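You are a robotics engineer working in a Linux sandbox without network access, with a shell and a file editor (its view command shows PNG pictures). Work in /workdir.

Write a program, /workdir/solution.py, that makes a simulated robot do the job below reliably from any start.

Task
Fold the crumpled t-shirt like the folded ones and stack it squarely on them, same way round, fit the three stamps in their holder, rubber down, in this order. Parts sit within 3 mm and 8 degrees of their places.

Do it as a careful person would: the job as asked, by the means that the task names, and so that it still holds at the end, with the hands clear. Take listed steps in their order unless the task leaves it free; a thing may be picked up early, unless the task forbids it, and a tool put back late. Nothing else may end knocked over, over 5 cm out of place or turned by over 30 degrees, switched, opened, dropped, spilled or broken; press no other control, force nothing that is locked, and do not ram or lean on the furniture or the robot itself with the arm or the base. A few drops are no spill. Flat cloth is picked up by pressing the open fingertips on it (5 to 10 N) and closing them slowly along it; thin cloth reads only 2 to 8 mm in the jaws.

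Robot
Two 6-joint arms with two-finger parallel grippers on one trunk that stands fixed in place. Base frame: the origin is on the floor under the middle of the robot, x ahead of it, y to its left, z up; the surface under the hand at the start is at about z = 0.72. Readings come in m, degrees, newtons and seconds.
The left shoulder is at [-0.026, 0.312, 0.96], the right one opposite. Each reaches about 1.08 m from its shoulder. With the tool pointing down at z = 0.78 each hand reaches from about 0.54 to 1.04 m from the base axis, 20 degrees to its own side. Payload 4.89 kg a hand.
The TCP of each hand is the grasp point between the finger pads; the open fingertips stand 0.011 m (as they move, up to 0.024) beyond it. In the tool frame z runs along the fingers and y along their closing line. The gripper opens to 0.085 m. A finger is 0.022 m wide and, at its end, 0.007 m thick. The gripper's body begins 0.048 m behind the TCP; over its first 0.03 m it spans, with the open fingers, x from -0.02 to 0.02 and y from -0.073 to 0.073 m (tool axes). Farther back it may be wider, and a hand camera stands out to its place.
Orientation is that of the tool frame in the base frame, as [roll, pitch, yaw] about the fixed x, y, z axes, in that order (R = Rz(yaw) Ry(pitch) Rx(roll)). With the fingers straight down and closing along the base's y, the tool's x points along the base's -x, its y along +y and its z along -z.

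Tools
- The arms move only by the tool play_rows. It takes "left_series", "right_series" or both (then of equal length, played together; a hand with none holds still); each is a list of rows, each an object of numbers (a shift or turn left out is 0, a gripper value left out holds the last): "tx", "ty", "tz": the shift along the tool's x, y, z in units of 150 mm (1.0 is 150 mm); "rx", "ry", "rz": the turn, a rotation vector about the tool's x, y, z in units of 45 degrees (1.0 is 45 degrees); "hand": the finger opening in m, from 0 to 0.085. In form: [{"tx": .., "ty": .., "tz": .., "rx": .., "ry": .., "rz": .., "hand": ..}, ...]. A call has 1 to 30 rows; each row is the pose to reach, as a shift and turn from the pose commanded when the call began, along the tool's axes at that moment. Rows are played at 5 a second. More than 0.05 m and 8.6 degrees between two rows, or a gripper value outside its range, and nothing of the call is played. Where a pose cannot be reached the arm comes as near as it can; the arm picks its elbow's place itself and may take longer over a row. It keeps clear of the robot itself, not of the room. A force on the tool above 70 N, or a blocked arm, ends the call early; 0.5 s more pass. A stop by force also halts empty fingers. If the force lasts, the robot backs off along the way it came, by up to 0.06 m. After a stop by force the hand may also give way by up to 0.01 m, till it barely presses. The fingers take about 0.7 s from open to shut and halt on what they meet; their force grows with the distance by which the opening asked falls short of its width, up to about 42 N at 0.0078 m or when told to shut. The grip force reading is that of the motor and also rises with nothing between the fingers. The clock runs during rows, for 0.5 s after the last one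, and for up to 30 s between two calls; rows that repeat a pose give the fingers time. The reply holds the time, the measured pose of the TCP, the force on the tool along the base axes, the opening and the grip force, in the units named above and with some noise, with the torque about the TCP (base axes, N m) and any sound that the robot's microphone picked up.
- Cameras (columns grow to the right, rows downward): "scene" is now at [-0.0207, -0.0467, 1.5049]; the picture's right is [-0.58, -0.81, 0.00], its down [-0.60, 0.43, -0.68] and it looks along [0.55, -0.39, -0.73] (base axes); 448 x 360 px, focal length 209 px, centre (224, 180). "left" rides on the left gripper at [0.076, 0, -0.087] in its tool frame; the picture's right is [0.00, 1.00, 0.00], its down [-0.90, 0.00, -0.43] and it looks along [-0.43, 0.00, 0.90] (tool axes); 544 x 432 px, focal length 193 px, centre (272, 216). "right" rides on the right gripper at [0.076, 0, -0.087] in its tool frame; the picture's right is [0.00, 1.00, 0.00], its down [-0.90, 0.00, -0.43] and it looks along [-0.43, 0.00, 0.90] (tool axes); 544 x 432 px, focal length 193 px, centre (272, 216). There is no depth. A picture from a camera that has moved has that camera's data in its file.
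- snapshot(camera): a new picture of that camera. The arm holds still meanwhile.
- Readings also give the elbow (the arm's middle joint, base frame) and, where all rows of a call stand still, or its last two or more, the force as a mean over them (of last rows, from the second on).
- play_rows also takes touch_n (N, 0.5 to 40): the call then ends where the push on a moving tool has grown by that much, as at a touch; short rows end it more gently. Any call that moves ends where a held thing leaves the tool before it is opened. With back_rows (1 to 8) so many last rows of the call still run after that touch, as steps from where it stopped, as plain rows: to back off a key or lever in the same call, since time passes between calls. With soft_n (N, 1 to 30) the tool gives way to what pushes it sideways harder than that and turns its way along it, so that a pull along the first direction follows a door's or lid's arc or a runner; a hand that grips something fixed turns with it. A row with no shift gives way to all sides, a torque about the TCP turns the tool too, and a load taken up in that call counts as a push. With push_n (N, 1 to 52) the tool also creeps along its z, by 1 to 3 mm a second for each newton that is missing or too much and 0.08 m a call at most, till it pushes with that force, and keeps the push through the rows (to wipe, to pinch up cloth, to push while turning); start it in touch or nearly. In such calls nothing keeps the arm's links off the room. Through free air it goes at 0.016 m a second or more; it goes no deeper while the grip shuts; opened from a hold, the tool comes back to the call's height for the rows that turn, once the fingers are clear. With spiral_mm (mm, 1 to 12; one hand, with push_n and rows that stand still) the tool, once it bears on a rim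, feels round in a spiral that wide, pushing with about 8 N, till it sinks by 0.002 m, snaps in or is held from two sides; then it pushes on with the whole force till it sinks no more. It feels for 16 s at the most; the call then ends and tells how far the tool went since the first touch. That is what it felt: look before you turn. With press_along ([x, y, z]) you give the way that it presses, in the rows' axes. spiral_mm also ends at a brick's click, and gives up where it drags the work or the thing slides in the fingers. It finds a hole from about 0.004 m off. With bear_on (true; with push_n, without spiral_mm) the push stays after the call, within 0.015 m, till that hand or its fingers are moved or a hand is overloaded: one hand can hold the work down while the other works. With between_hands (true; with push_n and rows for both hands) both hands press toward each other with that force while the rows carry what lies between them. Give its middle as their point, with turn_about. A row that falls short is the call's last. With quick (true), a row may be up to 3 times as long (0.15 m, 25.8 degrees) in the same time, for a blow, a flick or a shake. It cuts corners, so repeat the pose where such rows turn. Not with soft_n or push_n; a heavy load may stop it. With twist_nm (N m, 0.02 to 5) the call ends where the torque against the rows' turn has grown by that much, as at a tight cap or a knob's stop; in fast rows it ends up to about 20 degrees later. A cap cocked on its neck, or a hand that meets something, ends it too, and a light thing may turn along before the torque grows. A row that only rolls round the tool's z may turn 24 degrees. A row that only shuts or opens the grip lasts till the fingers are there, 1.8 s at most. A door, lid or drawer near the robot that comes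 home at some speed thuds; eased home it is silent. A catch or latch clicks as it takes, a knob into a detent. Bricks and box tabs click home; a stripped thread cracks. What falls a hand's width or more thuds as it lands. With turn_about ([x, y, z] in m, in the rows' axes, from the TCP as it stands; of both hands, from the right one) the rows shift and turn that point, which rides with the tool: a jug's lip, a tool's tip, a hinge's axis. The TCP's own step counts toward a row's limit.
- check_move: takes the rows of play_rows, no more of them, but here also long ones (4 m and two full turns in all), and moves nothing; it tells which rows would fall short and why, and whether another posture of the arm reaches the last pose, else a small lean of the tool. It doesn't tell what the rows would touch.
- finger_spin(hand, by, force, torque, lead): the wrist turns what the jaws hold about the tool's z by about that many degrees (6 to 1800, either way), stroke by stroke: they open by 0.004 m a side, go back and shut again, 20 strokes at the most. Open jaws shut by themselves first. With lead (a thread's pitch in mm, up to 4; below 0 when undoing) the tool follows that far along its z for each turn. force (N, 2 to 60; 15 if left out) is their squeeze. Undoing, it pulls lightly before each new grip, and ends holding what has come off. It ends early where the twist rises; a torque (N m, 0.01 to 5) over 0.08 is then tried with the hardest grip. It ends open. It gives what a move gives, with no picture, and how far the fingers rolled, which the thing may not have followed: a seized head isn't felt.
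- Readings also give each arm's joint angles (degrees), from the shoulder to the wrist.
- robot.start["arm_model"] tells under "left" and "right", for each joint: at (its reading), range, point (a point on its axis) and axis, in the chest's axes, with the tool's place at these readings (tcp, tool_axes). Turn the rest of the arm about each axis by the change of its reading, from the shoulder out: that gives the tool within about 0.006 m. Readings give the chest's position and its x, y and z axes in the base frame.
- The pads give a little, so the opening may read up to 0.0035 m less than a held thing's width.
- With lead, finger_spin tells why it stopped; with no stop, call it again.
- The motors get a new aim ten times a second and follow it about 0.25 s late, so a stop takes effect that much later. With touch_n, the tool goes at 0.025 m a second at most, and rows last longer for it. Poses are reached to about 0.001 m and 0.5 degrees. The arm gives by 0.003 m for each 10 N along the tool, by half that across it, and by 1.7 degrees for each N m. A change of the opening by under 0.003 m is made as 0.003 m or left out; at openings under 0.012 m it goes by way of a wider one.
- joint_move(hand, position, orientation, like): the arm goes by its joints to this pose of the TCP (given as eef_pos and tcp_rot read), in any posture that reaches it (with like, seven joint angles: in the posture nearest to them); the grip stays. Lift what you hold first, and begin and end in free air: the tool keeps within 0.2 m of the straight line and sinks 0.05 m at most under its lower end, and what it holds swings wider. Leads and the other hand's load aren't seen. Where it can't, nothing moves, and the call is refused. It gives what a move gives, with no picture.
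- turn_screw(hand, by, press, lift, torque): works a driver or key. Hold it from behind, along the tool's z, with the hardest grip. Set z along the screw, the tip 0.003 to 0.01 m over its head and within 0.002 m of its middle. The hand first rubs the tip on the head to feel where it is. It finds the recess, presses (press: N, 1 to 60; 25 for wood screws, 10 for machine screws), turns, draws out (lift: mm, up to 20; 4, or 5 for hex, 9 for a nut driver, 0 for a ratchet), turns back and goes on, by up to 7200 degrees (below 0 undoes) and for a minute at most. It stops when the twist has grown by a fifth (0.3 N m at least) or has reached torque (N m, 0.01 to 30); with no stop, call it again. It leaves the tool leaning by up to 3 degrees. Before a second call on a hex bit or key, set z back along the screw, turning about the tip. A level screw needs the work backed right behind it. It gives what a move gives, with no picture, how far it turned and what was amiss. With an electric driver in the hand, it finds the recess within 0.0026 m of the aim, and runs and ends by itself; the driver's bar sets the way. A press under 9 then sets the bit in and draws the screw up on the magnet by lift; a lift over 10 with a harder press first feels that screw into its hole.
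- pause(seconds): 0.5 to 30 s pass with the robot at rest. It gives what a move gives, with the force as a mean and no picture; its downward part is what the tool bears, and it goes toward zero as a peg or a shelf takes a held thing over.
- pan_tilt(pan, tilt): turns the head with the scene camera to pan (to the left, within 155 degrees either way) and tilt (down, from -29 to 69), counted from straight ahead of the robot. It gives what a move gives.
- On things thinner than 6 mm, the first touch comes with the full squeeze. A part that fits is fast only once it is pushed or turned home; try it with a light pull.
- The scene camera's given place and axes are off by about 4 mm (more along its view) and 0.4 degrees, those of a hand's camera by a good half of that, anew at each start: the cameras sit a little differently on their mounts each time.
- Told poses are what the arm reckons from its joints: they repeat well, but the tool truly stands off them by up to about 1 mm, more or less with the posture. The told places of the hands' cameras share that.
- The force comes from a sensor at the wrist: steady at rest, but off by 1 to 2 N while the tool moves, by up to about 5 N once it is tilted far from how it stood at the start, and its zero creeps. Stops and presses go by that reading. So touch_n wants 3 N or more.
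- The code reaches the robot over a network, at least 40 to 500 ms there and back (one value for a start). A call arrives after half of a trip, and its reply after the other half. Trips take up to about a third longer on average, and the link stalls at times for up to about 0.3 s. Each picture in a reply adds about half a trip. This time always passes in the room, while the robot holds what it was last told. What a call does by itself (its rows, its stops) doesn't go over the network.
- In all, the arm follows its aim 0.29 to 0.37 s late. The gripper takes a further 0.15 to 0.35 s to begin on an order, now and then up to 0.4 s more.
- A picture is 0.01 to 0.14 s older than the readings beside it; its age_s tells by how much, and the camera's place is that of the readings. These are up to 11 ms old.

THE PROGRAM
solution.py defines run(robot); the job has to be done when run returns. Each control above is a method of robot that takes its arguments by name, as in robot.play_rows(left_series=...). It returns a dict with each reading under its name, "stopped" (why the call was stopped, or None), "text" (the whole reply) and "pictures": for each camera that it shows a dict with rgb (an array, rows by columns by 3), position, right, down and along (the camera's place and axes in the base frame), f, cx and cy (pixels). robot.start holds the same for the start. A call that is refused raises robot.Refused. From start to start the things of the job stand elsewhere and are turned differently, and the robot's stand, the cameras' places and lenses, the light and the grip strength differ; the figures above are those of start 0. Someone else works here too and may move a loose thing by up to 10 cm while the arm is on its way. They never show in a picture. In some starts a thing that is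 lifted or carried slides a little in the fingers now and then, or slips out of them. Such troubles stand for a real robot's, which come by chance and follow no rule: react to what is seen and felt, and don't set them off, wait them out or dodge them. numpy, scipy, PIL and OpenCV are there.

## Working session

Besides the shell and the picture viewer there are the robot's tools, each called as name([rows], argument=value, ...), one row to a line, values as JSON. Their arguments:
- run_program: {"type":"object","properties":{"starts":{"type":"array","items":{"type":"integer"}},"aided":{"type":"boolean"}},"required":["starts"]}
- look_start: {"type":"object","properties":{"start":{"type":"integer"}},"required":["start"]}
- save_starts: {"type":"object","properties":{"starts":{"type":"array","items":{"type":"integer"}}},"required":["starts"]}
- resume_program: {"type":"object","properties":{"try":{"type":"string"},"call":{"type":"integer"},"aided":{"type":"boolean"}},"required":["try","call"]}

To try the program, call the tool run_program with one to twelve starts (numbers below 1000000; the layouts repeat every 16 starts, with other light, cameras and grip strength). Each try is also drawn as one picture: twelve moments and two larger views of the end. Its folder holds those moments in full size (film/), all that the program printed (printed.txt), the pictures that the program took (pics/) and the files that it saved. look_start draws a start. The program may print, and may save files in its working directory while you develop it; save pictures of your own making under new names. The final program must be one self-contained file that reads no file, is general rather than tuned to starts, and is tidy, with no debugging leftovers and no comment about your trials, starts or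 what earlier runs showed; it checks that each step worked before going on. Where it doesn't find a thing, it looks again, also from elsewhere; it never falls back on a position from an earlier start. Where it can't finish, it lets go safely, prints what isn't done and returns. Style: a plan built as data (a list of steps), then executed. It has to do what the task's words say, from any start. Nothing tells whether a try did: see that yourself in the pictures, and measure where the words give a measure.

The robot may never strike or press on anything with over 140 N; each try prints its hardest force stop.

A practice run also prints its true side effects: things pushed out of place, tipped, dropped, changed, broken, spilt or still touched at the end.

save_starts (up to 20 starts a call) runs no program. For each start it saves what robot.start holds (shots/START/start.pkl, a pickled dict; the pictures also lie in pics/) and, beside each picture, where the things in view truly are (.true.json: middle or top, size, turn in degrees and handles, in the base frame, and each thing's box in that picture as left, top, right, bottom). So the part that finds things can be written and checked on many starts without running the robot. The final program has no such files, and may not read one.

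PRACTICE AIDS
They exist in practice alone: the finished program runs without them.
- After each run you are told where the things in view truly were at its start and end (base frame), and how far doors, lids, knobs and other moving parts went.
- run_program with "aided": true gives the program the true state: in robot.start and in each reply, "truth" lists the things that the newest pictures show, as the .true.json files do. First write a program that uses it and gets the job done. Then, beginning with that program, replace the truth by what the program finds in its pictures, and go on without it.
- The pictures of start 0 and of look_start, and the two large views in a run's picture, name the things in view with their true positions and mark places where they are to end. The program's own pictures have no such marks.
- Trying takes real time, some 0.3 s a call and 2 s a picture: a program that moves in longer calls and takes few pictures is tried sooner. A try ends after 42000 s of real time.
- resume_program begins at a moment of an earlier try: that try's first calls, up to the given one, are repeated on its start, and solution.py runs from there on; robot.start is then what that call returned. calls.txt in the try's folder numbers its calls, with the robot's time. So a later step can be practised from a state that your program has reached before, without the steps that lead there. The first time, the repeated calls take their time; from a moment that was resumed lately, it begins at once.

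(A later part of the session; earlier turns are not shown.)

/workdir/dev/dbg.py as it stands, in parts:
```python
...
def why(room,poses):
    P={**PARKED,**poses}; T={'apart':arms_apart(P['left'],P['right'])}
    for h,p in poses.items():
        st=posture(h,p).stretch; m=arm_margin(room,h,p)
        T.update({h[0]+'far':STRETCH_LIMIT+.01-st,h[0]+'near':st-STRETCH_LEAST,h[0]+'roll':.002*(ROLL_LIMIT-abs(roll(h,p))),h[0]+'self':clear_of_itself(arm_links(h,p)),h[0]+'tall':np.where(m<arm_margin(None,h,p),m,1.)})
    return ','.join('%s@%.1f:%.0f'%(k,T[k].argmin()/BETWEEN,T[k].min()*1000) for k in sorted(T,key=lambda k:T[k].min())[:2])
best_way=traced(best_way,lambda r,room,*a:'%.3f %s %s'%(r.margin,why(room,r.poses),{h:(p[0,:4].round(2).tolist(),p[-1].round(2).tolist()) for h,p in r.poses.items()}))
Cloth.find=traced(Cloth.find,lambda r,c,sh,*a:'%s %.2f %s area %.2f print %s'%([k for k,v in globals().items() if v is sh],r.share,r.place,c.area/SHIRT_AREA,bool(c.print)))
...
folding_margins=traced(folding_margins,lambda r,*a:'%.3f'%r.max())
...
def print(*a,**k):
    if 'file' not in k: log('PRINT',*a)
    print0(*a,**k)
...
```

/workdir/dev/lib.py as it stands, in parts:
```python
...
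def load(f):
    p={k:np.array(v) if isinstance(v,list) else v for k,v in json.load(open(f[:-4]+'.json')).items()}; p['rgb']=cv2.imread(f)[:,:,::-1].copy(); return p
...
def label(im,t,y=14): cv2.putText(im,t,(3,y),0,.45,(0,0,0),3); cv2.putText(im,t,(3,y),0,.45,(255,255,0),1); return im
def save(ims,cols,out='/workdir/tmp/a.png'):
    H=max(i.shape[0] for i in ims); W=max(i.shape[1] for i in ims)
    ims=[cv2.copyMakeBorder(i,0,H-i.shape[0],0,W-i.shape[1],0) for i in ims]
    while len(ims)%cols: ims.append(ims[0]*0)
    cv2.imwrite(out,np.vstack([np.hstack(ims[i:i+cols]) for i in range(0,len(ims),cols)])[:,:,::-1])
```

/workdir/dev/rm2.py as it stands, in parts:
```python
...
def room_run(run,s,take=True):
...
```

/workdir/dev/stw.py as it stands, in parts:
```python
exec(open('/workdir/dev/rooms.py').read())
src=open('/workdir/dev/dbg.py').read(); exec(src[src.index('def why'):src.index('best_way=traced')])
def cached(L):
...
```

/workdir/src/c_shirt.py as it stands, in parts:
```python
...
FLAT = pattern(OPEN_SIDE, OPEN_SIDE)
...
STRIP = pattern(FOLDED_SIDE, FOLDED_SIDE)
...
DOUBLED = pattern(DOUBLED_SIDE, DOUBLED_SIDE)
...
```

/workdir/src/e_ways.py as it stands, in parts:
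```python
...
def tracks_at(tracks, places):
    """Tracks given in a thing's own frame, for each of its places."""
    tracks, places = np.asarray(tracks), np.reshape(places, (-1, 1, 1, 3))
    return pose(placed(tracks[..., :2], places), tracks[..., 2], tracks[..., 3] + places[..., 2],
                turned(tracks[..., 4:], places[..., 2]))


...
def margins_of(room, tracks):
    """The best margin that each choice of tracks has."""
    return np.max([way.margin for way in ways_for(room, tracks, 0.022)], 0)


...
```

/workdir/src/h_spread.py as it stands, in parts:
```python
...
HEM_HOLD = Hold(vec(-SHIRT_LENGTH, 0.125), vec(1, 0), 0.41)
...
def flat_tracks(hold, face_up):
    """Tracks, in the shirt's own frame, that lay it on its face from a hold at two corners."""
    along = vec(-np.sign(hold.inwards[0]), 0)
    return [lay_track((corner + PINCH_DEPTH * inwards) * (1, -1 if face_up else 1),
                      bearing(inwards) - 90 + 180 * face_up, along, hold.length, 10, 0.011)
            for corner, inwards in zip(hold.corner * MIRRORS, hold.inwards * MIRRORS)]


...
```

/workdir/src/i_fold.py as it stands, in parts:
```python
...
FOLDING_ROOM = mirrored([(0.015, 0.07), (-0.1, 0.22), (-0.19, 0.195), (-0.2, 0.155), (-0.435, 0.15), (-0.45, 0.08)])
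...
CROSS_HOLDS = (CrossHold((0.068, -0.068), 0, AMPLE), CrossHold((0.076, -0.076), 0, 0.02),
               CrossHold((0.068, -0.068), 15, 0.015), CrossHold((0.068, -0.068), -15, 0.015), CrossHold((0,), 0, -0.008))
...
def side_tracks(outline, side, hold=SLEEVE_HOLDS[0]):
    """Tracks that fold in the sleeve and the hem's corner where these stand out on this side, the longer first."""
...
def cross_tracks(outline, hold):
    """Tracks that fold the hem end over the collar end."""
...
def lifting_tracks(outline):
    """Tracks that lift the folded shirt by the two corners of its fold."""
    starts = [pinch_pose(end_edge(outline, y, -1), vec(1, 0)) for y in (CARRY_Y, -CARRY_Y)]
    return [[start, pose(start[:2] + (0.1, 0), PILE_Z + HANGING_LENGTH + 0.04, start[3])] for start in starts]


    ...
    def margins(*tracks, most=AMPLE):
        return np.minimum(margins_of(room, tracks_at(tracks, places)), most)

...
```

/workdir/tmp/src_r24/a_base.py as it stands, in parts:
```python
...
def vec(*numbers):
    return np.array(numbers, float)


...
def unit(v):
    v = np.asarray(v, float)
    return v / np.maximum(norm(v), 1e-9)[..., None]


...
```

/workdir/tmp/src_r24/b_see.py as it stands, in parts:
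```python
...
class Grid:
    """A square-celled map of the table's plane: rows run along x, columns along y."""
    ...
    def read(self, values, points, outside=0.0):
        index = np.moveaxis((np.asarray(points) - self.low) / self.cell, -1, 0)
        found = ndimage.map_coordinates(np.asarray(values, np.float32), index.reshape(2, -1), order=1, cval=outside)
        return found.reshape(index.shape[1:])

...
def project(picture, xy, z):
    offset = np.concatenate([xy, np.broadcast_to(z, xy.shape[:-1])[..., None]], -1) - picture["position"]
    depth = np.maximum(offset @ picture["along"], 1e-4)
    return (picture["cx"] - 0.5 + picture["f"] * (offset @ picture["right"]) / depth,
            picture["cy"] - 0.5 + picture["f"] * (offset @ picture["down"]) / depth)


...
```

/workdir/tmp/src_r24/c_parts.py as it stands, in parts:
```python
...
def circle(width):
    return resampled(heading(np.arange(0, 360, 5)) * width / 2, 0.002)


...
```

View /workdir/tmp/a.png

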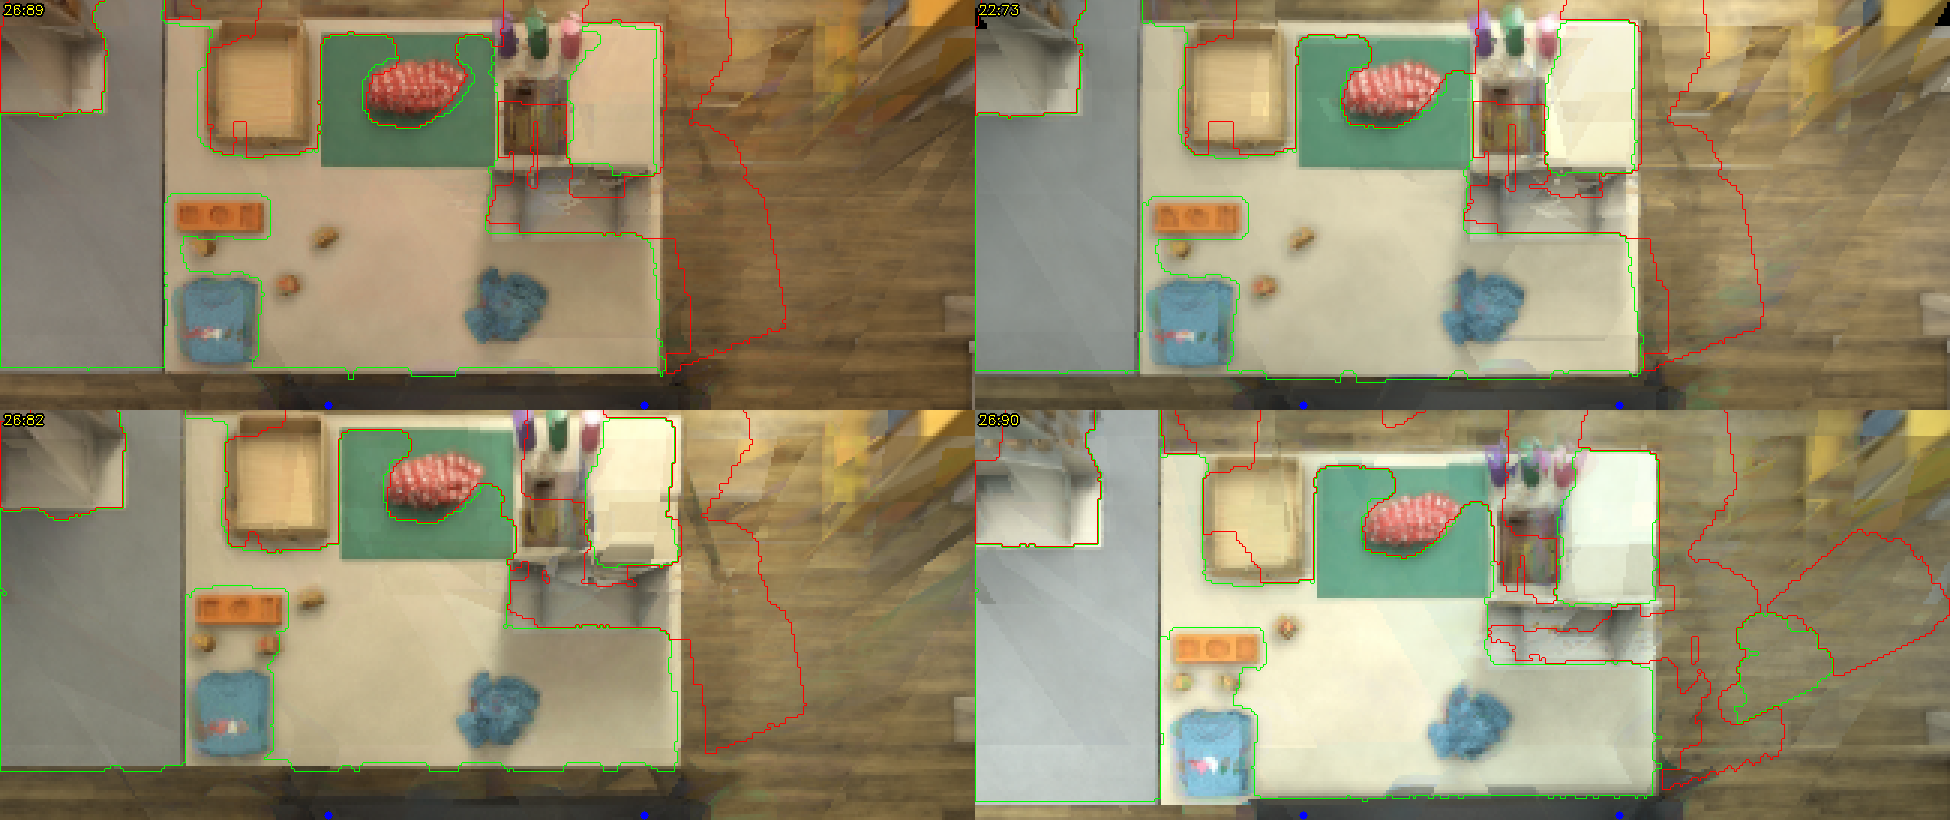

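```bash
cd /workdir; cat > dev/bind2.py <<'E'
__name__='x'; exec(open('/workdir/dev/rm2.py').read())
src=open('/workdir/dev/dbg.py').read(); exec(src[src.index('def why'):src.index('best_way=traced')])
R,V,P=room_run(*map(int,sys.argv[1].split(':')))
g=Grid((.2,-.2),(.45,.4),.016).points.reshape(-1,2)
for a in map(float,sys.argv[2:]):
    places=np.column_stack([g,np.full(len(g),a)]); clear=R.margins(FOLDING_ROOM,places); k=clear>-.02; places,clear=places[k],clear[k]
    if not len(places): continue
    x=np.max([np.minimum(margins_of(R,tracks_at(cross_tracks(STRIP[0],h),places)),h.worth) for h in CROSS_HOLDS[:-1]],0); k=np.argsort(-np.minimum(x,clear+.012))[:40]; places,clear,x=places[k],clear[k],x[k]
    lay=margins_of(R,tracks_at(flat_tracks(HEM_HOLD,True),places))
    fm=folding_margins(R,places,FLAT[0]); li=margins_of(R,tracks_at(lifting_tracks(DOUBLED[0]),places)); tot=np.min([fm,x,lay,li,clear+.012],0)
    i=tot.argmax(); pl=places[i]; print(pl.round(3),'clear %.3f lay %.3f fold %.3f x %.3f lift %.3f'%(clear[i],lay[i],fm[i],x[i],li[i]),'best x',places[x.argmax()].round(2),x.max().round(3))
    for nm,tr in [('s+',side_tracks(FLAT[0],1)[:1]),('h+',side_tracks(FLAT[0],1)[1:]),('s-',side_tracks(FLAT[0],-1)[:1]),('h-',side_tracks(FLAT[0],-1)[1:]),('x',cross_tracks(STRIP[0],CROSS_HOLDS[0])),('lay',flat_tracks(HEM_HOLD,True))]:
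        w=best_way(R,tracks_at(tr,pl)); print('     ',nm,'%.3f'%w.margin,why(R,w.poses),end=';')
    print()
E
(python dev/bind2.py 26:89 200 210 220 230 > tmp/b1.txt 2>/dev/null &  python dev/bind2.py 26:89 240 250 260 270 > tmp/b2.txt 2>/dev/null; wait); cat tmp/b1.txt tmp/b2.txt
```

```text
[  0.232   0.2   200.   ] clear -0.008 lay 0.011 fold -0.007 x -0.007 lift 0.032 best x [  0.23   0.2  200.  ] -0.007
      s+ 0.021 lnear@3.0:21,lself@3.0:87;      h+ 0.122 ltall@0.0:129,lnear@4.0:248;      s- -0.046 apart@0.0:-34,rself@1.0:-9;      h- 0.145 ltall@2.0:145,lnear@0.0:231;      x -0.009 rtall@0.0:-3,apart@4.0:7;      lay 0.015 rtall@4.0:15,lself@1.8:27;
[  0.248   0.12  210.   ] clear -0.000 lay 0.011 fold -0.002 x -0.002 lift 0.034 best x [  0.23   0.14 210.  ] 0.0
      s+ 0.022 rself@4.0:22,rtall@0.0:56;      h+ 0.112 ltall@0.0:122,lnear@4.0:223;      s- -0.026 rself@0.0:-10,apart@0.0:-9;      h- 0.145 ltall@4.0:145,lnear@0.0:193;      x -0.006 rtall@0.0:-3,lself@4.0:25;      lay 0.012 rtall@4.0:12,rself@2.2:60;
[  0.28    0.072 220.   ] clear 0.008 lay 0.021 fold -0.005 x -0.005 lift 0.026 best x [  0.26   0.07 220.  ] 0.003
      s+ -0.000 ltall@0.0:18,lnear@4.0:42;      h+ 0.095 ltall@0.0:108,lnear@4.0:204;      s- -0.024 rtall@4.0:-21,rself@0.0:-16;      h- 0.144 ltall@4.0:144,lnear@0.0:164;      x -0.004 rtall@0.0:-1,rfar@0.0:19;      lay 0.021 rtall@4.0:21,rfar@4.0:36;
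[  0.28   -0.024 230.   ] clear -0.006 lay 0.024 fold -0.006 x -0.005 lift 0.027 best x [  0.28   0.01 230.  ] 0.004
      s+ -0.032 rroll@4.0:-32,rtall@0.0:-14;      h+ 0.101 ltall@0.0:117,lnear@4.0:153;      s- -0.044 rself@0.0:-28,rtall@4.0:28;      h- 0.081 lnear@0.0:96,ltall@4.0:173;      x -0.003 rtall@0.0:-3,lself@4.0:14;      lay 0.030 rtall@3.8:30,rfar@4.0:34;
[  0.328   0.008 240.   ] clear 0.002 lay 0.023 fold -0.008 x -0.010 lift 0.018 best x [  0.33  -0.02 240.  ] 0.01
      s+ -0.038 ltall@0.0:-37,lself@4.0:74;      h+ 0.119 lnear@4.0:127,ltall@0.0:138;      s- -0.047 rself@0.0:-30,rtall@4.0:-5;      h- 0.053 lnear@0.0:68,lself@0.0:152;      x -0.009 rfar@0.0:12,apart@0.0:25;      lay 0.040 rfar@3.0:40,apart@2.5:45;
[  0.36   -0.024 250.   ] clear -0.005 lay 0.021 fold -0.012 x -0.003 lift 0.009 best x [  0.34  -0.06 250.  ] 0.015
      s+ -0.018 ltall@0.0:-13,lself@4.0:26;      h+ 0.090 lnear@4.0:90,lself@4.0:128;      s- -0.053 lself@0.0:-36,lnear@0.0:-4;      h- 0.025 rfar@2.0:25,rself@0.0:37;      x -0.000 apart@0.0:19,rfar@0.0:21;      lay 0.024 rtall@3.5:24,rfar@4.0:33;
[  0.392  -0.04  260.   ] clear 0.003 lay 0.022 fold -0.014 x -0.001 lift -0.006 best x [  0.38  -0.06 260.  ] 0.005
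      s+ 0.015 ltall@0.0:15,lself@4.0:35;      h+ 0.051 lnear@4.0:51,lself@4.0:97;      s- -0.053 lself@0.0:-36,ltall@4.0:3;      h- 0.000 apart@0.0:14,rfar@0.0:17;      x 0.002 rtall@3.2:2,apart@0.0:11;      lay 0.020 lnear@3.8:20,rfar@4.0:34;
[  0.424  -0.04  270.   ] clear 0.003 lay 0.016 fold -0.010 x -0.007 lift 0.005 best x [  0.42  -0.04 270.  ] -0.007
      s+ 0.026 ltall@0.2:26,lself@4.0:68;      h+ 0.027 lnear@4.0:27,lself@4.0:97;      s- -0.049 lself@0.0:-29,ltall@4.0:32;      h- -0.010 rself@0.0:1,apart@0.0:46;      x 0.000 apart@0.0:0,rtall@3.8:12;      lay 0.023 lnear@3.8:23,rtall@1.8:29;
```

```bash
cd /workdir; ls runs/026_start89/s0[01]*png; python - <<'E'
exec(open('/workdir/dev/lib.py').read())
ims=[]
for n in ('005','008','010','011','013','014'):
    p=load(glob.glob(f'/workdir/runs/026_start89/s{n}*png')[0]); im=cv2.resize(p['rgb'],None,fx=1.5,fy=1.5,interpolation=cv2.INTER_CUBIC)
    for z,col in ((.72,(0,255,0)),(.9,(255,255,0)),(1.0,(255,0,0))):
        q=np.array([(.575,-.005),(.745,-.005),(.745,-.45),(.575,-.45)]); q=np.vstack([np.linspace(q[i],q[(i+1)%4],12) for i in range(4)])
        u,v=project(p,q,z)
        for a,b in zip(u,v): cv2.circle(im,(int(1.5*a),int(1.5*b)),1,col,-1)
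    ims.append(label(im,n))
save(ims,3)
E
```

```text
runs/026_start89/s002_left_survey.png
runs/026_start89/s003_right_survey.png
runs/026_start89/s005_scene_survey.png
runs/026_start89/s007_left_survey.png
runs/026_start89/s008_right_survey.png
runs/026_start89/s010_left_survey.png
runs/026_start89/s011_right_survey.png
runs/026_start89/s013_left_survey.png
runs/026_start89/s014_right_survey.png
runs/026_start89/s016_left_find_pile-look.png
runs/026_start89/s018_left_find_holder-look.png
```

View /workdir/tmp/a.png

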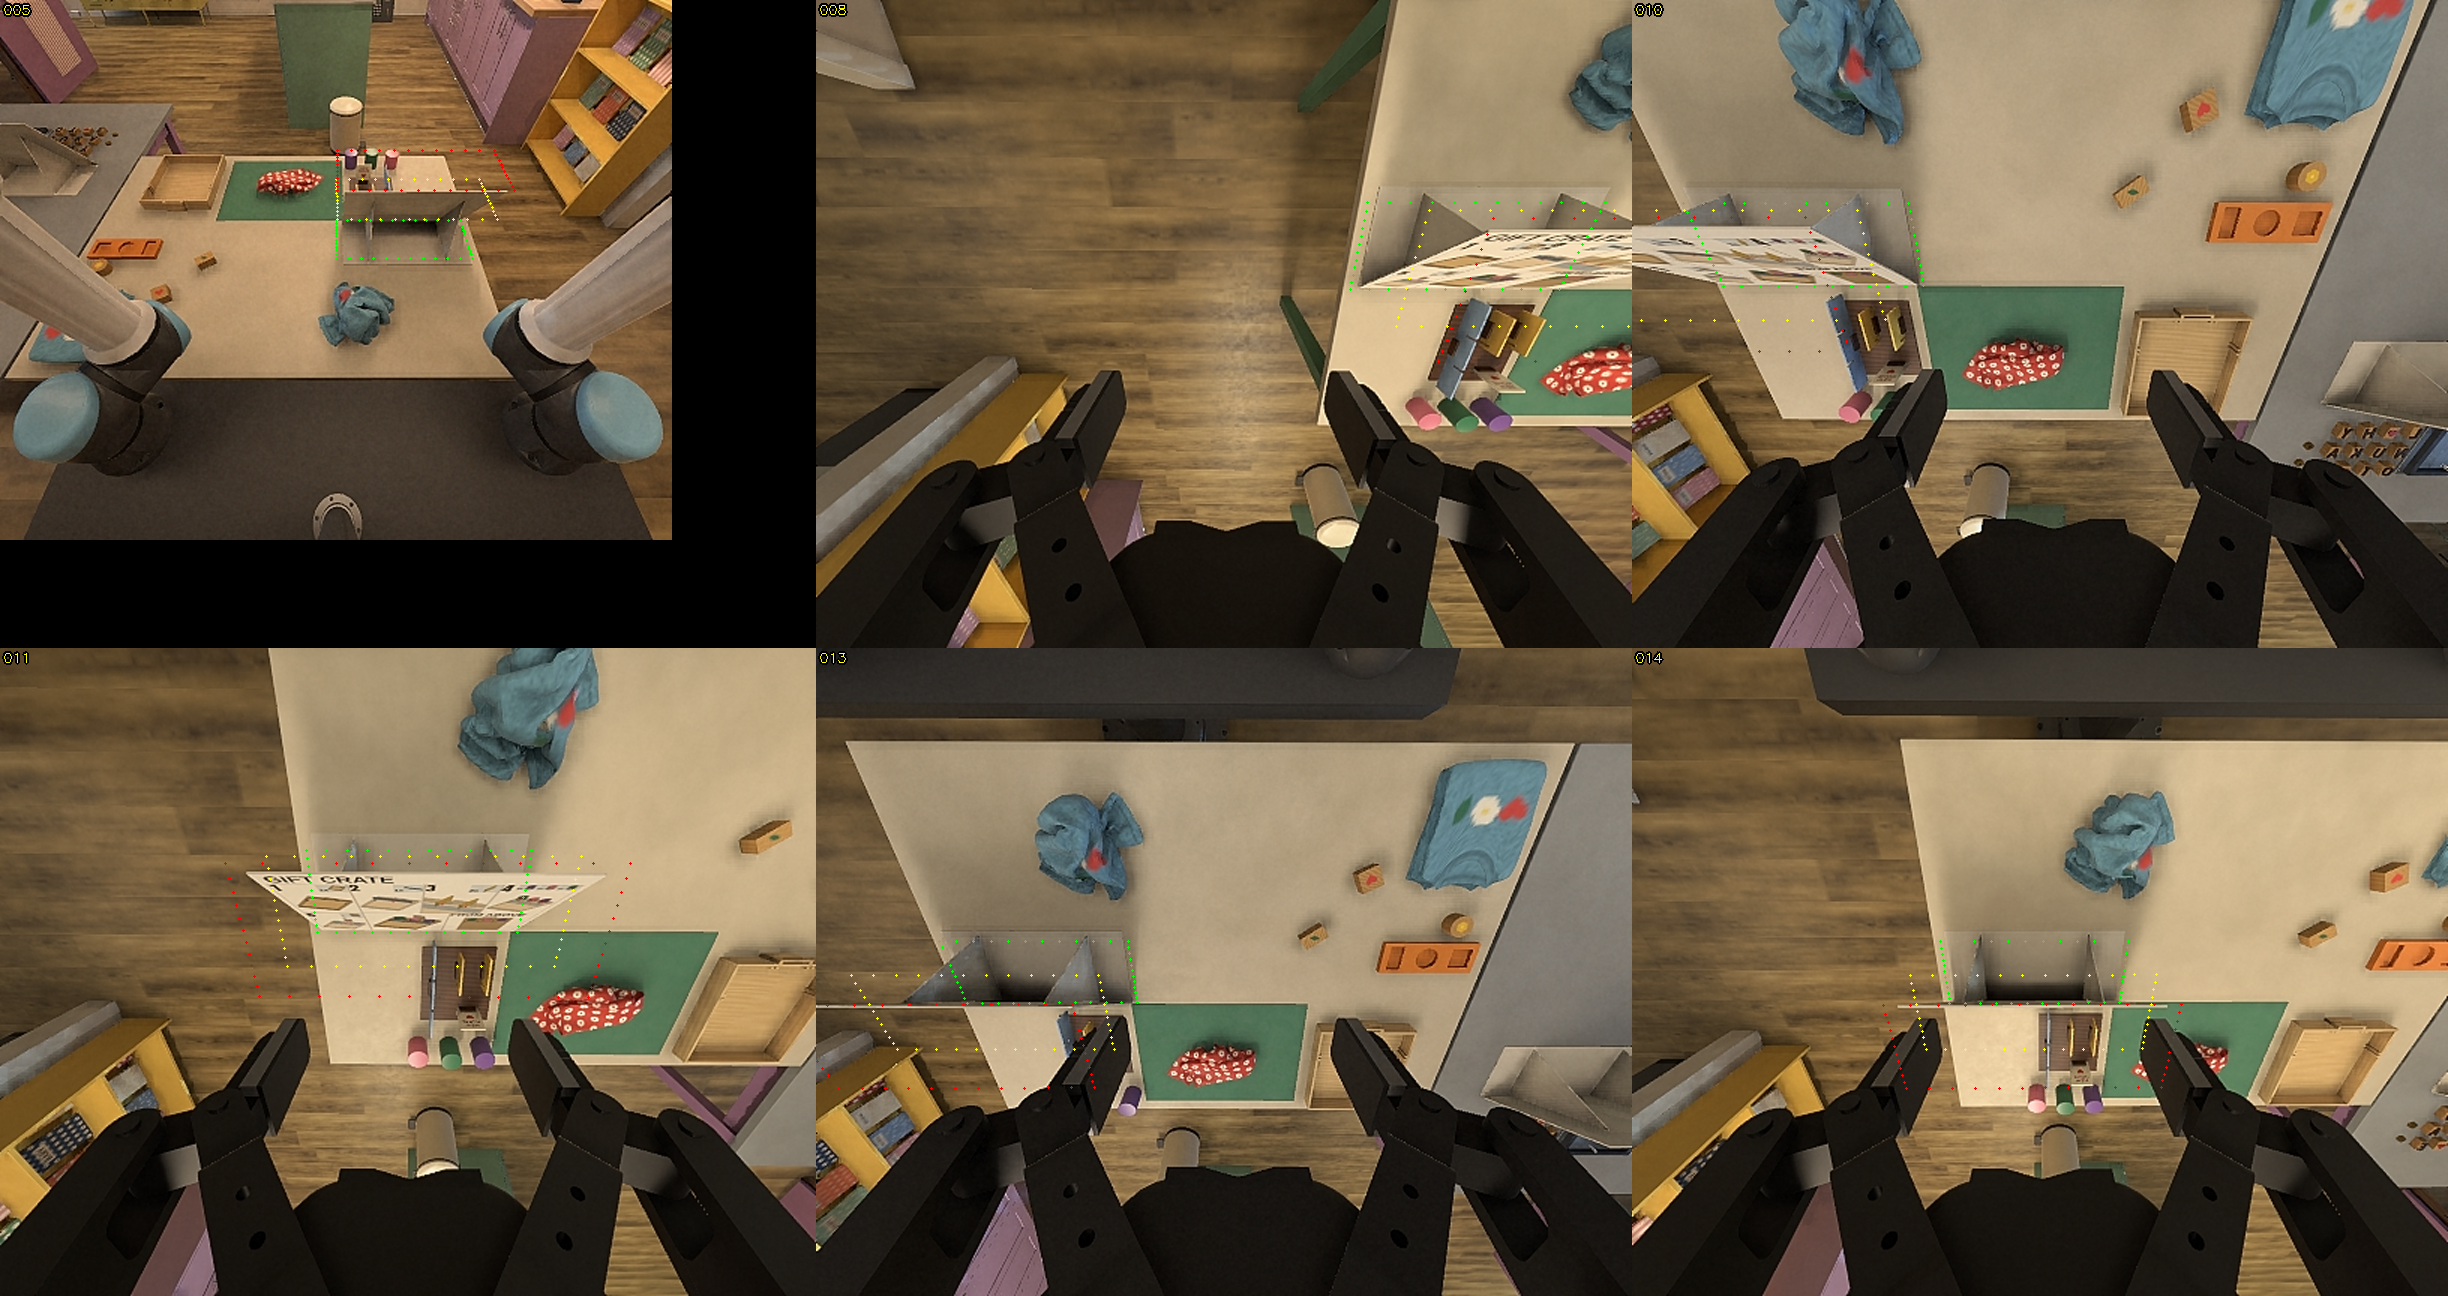

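```bash
cd /workdir; python - <<'E' 2>/dev/null
__name__='x'; exec(open('/workdir/dev/rm2.py').read())
def ray(n,u,v):
    p=load(glob.glob(f'/workdir/runs/026_start89/s{n}*png')[0]); u,v=(u+.5)/1.5,(v+.5)/1.5
    return p['position'],unit(p['along']+p['right']*(u-p['cx'])/p['f']+p['down']*(v-p['cy'])/p['f'])
def tri(*rs):
    A=sum(np.eye(3)-np.outer(d,d) for o,d in rs); b=sum((np.eye(3)-np.outer(d,d))@o for o,d in rs); return np.linalg.solve(A,b)
print(tri(ray('011',247,224),ray('014',267,358)),tri(ray('011',604,227),ray('014',534,359),ray('010',1832-1632,229)))
for a in ('26:89','22:73'):
    R,V,P=room_run(*map(int,a.split(':')))
    for y in (.04,0,-.02,-.05,-.1,-.3): print(y,[round(float(R.grid.read(R.tall_distance,vec(x,y))),3) for x in (.5,.55,.58,.62,.7,.75)])
E
```

```text
[ 0.5856 -0.4368  0.9844] [ 0.5943 -0.0082  0.9646]
0.04 [0.104, 0.065, 0.046, 0.042, 0.066, 0.076]
0 [0.094, 0.044, 0.016, 0.006, 0.026, 0.038]
-0.02 [0.092, 0.042, 0.012, -0.012, 0.007, 0.023]
-0.05 [0.079, 0.041, 0.012, -0.028, 0.004, 0.018]
-0.1 [0.068, 0.018, -0.012, -0.031, -0.012, -0.022]
-0.3 [0.063, 0.017, -0.012, -0.044, 0.036, 0.068]
0.04 [0.111, 0.071, 0.053, 0.048, 0.066, 0.076]
0 [0.101, 0.052, 0.023, 0.008, 0.026, 0.038]
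-0.02 [0.097, 0.047, 0.02, -0.007, 0.007, 0.023]
-0.05 [0.084, 0.042, 0.012, -0.024, 0.004, 0.018]
-0.1 [0.068, 0.018, -0.004, -0.03, -0.02, -0.028]
-0.3 [0.068, 0.018, -0.012, -0.044, 0.03, 0.064]
```

```bash
cd /workdir; grep -n -B9 -A32 "fit the oblong stamp: a move" runs/026_start89/log.txt | cut -c1-210; cat src/c_parts.py | sed -n 1,30p
```

```text
354-  # find_stamp agreed_place [0.5071, 0.9162, -0.2671] from [[0.5038, 0.9171, -0.2072], [0.5104, 0.9154, -0.3271]] cpu 0.0
355-  # stamp_way lowest_path [0.507 0.916] [0.531 0.643] [0.604 0.62 ] 0.746 {'square': [array([0.608, 0.776])], 'round': [array([0.606, 0.696])], 'oblong': [array([0.507, 0.92 ])]} cpu 0.0
356-  # stamp_way best_way 0.106 ltall@5.0:106,lroll@0.0:206 {'left': ([0.51, 0.92, 0.76, -0.27], [0.6, 0.62, 0.76, -0.24, 0.0, 0.0])} cpu 0.1
357-232 grip_stamp left=8 right=8 real 9 t 737.9  l [0.5068, 0.9157, 0.8044] F[-0.5, -0.2, 0.4] g0.0446/0.0 r [0.0201, -0.7702, 1.1996] F[0.5, -0.1, 0.2] g0.0396/0.0
358-233 snap left move_stamp-grip_stamp 0.49 0.762
359-234 grip_stamp left=3 real 3 t 739.3  l [0.508, 0.9161, 0.781] F[-0.1, 0.1, 0.0] g0.0446/0.1
360-235 grip_stamp left=5 touch=7 real 5 t 741.0  l [0.507, 0.9161, 0.7589] F[-0.3, 0.2, -0.2] g0.0446/0.0
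361-236 grip_stamp left=1 real 4 t 742.3  l [0.507, 0.9161, 0.759] F[-0.2, 0.1, 0.6] g0.03/32.0
362-237 carry left=12 real 8 t 744.4 STOP 8 (left hand): the held thing left the tool l [0.5361, 0.6943, 0.7857] F[0.4, 0.3, -0.2] g0.0205/0.0
363:PRINT fit the oblong stamp: a move ended early (stopped in row 8 (left hand): the held thing left the tool; the commanded pose is now the measured one)
364-238 release left=5 real 6 t 746.7  l [0.536, 0.6939, 0.8757] F[-0.3, 0.0, -0.8] g0.0403/0.0
365-239 look left=5 right=5 real 5 t 748.5  l [0.5071, 0.9204, 1.0027] F[-0.3, 0.4, -0.4] g0.0851/0.2 r [0.0194, -0.7696, 1.2003] F[-0.1, 0.3, 0.6] g0.0396/0.0
366-240 snap left find_stamp-look 0.49 0.762
367-241 look_closely left=6 right=6 real 6 t 751.0  l [0.5355, 0.8524, 0.8674] F[-0.5, 0.1, -0.4] g0.0851/0.1 r [0.021, -0.7704, 1.1995] F[0.4, -0.1, 0.2] g0.0396/0.1
368-242 snap left find_stamp-look_closely 0.49 0.762
369-243 look_closely left=12 right=12 real 12 t 755.1  l [0.5343, 0.7015, 0.8666] F[-0.4, 0.1, 0.3] g0.0851/0.1 r [0.0197, -0.7696, 1.2004] F[-0.2, 0.1, 0.3] g0.0396/0.1
370-244 snap left find_stamp-look_closely 0.49 0.762
371-  # find_stamp agreed_place [0.5356, 0.7734, -2.8648] from [[0.5321, 0.7746, -2.7447], [0.539, 0.7721, -2.985]] cpu 0.0
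372-  # stamp_way lowest_path [0.536 0.773] [0.52  0.647] [0.604 0.62 ] 0.746 {'square': [array([0.608, 0.776])], 'round': [array([0.606, 0.696])], 'oblong': [array([0.535, 0.777])]} cpu 0.0
373-  # stamp_way best_way 0.106 ltall@5.0:106,lroll@0.0:221 {'left': ([0.54, 0.77, 0.76, -2.86], [0.6, 0.62, 0.76, -0.24, 0.0, 0.0])} cpu 0.1
374-245 grip_stamp left=8 right=8 real 11 t 758.9  l [0.5353, 0.7738, 0.804] F[-0.3, 0.1, 0.2] g0.0446/0.0 r [0.02, -0.7708, 1.1995] F[0.2, -0.1, 0.3] g0.0396/0.0
375-246 snap left move_stamp-grip_stamp 0.49 0.762
376-247 grip_stamp left=3 real 3 t 760.2  l [0.5359, 0.773, 0.7816] F[-0.7, -0.2, 0.1] g0.0446/0.1
377-248 grip_stamp left=5 touch=7 real 5 t 762.0  l [0.5355, 0.7733, 0.7594] F[0.2, 0.1, 0.1] g0.0446/0.1
378-249 grip_stamp left=1 real 5 t 763.4  l [0.5356, 0.7733, 0.7594] F[0.1, 0.4, 0.4] g0.03/32.9
379-250 carry left=8 real 8 t 765.7  l [0.6041, 0.6203, 0.7826] F[-0.6, 0.0, -0.8] g0.03/33.1
380-251 set_down left=10 touch=5 real 9 t 768.2 STOP 10 (left hand): touch l [0.6038, 0.6205, 0.7652] F[0.2, -0.3, 0.4] g0.03/33.7
381-252 release left=5 real 6 t 770.4  l [0.6035, 0.6207, 0.856] F[-0.1, 0.0, -0.5] g0.0439/0.0
382-253 pressed_home left=6 real 7 t 773.2  l [0.6042, 0.62, 0.7931] F[-0.3, 0.3, 0.1] g0.0/27.7
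383-254 pressed_home left=8 touch=8 real 7 t 775.3 STOP 7 (left hand): touch l [0.6042, 0.6203, 0.7815] F[-0.4, -0.8, 1.5] g0.0/28.5
384-255 pressed_home left=3 real 4 t 776.6  l [0.604, 0.6208, 0.8318] F[-0.3, -0.2, -0.5] g0.0/27.8
385-256  left=10 right=10 real 7 t 779.2  l [0.02, 0.768, 1.1993] F[0.3, -0.1, -0.3] g0.0/27.7 r [0.0199, -0.77, 1.2] F[-0.7, -0.6, 0.5] g0.0396/0.0
386-PRINT Not done: spread the shirt out on its face; fold in one side; fold in the other side; fold the hem end over; stack the shirt on the pile


# ---------------------------------------------------------------- the stamps and their holder
# The holder's own x runs across it. A stamp's own x lies the same way when it sits in its pocket.

def rectangle(length, width):
    return resampled(np.array([(1, 1), (-1, 1), (-1, -1), (1, -1)]) * (length / 2, width / 2), 0.002)


def circle(width):
    return resampled(heading(np.arange(0, 360, 5)) * width / 2, 0.002)


Stamp = namedtuple("Stamp", "name mark shape widths symmetry pocket")
STAMPS = (Stamp("square", View.red, rectangle(0.044, 0.044), {0: 0.044, 90: 0.044}, 90, vec(0, 0.075)),
          Stamp("round", View.yellow, circle(0.048), dict.fromkeys(range(0, 180, 15), 0.048), 15, vec(0, -0.005)),
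          Stamp("oblong", View.green, rectangle(0.056, 0.03), {0: 0.03, 90: 0.056}, 180, vec(0, -0.08)))
STAMP_HEIGHT = 0.032
HOLDER_SIZE = vec(0.0755, 0.2235)
RIM_Z, POCKET_Z = 0.733, 0.7255


def aligned(shape, grid, mask, place, reaches=(0.015, 0.01, 0.006, 0.004, 0.003, 0.002, 0.002)):
    """The shape moved onto the mask's outline: its place, its scale and the share of it that fits."""
    own, own_normals = shape
    outline, outline_normals = grid.outline(mask, 0.001)
    tree = cKDTree(np.hstack([outline, 0.004 * outline_normals]))
    place, scale = np.array(place, float), 1.0
    for reach in reaches:
        arms, normals = turned(own * scale, place[2]), turned(own_normals, place[2])
```

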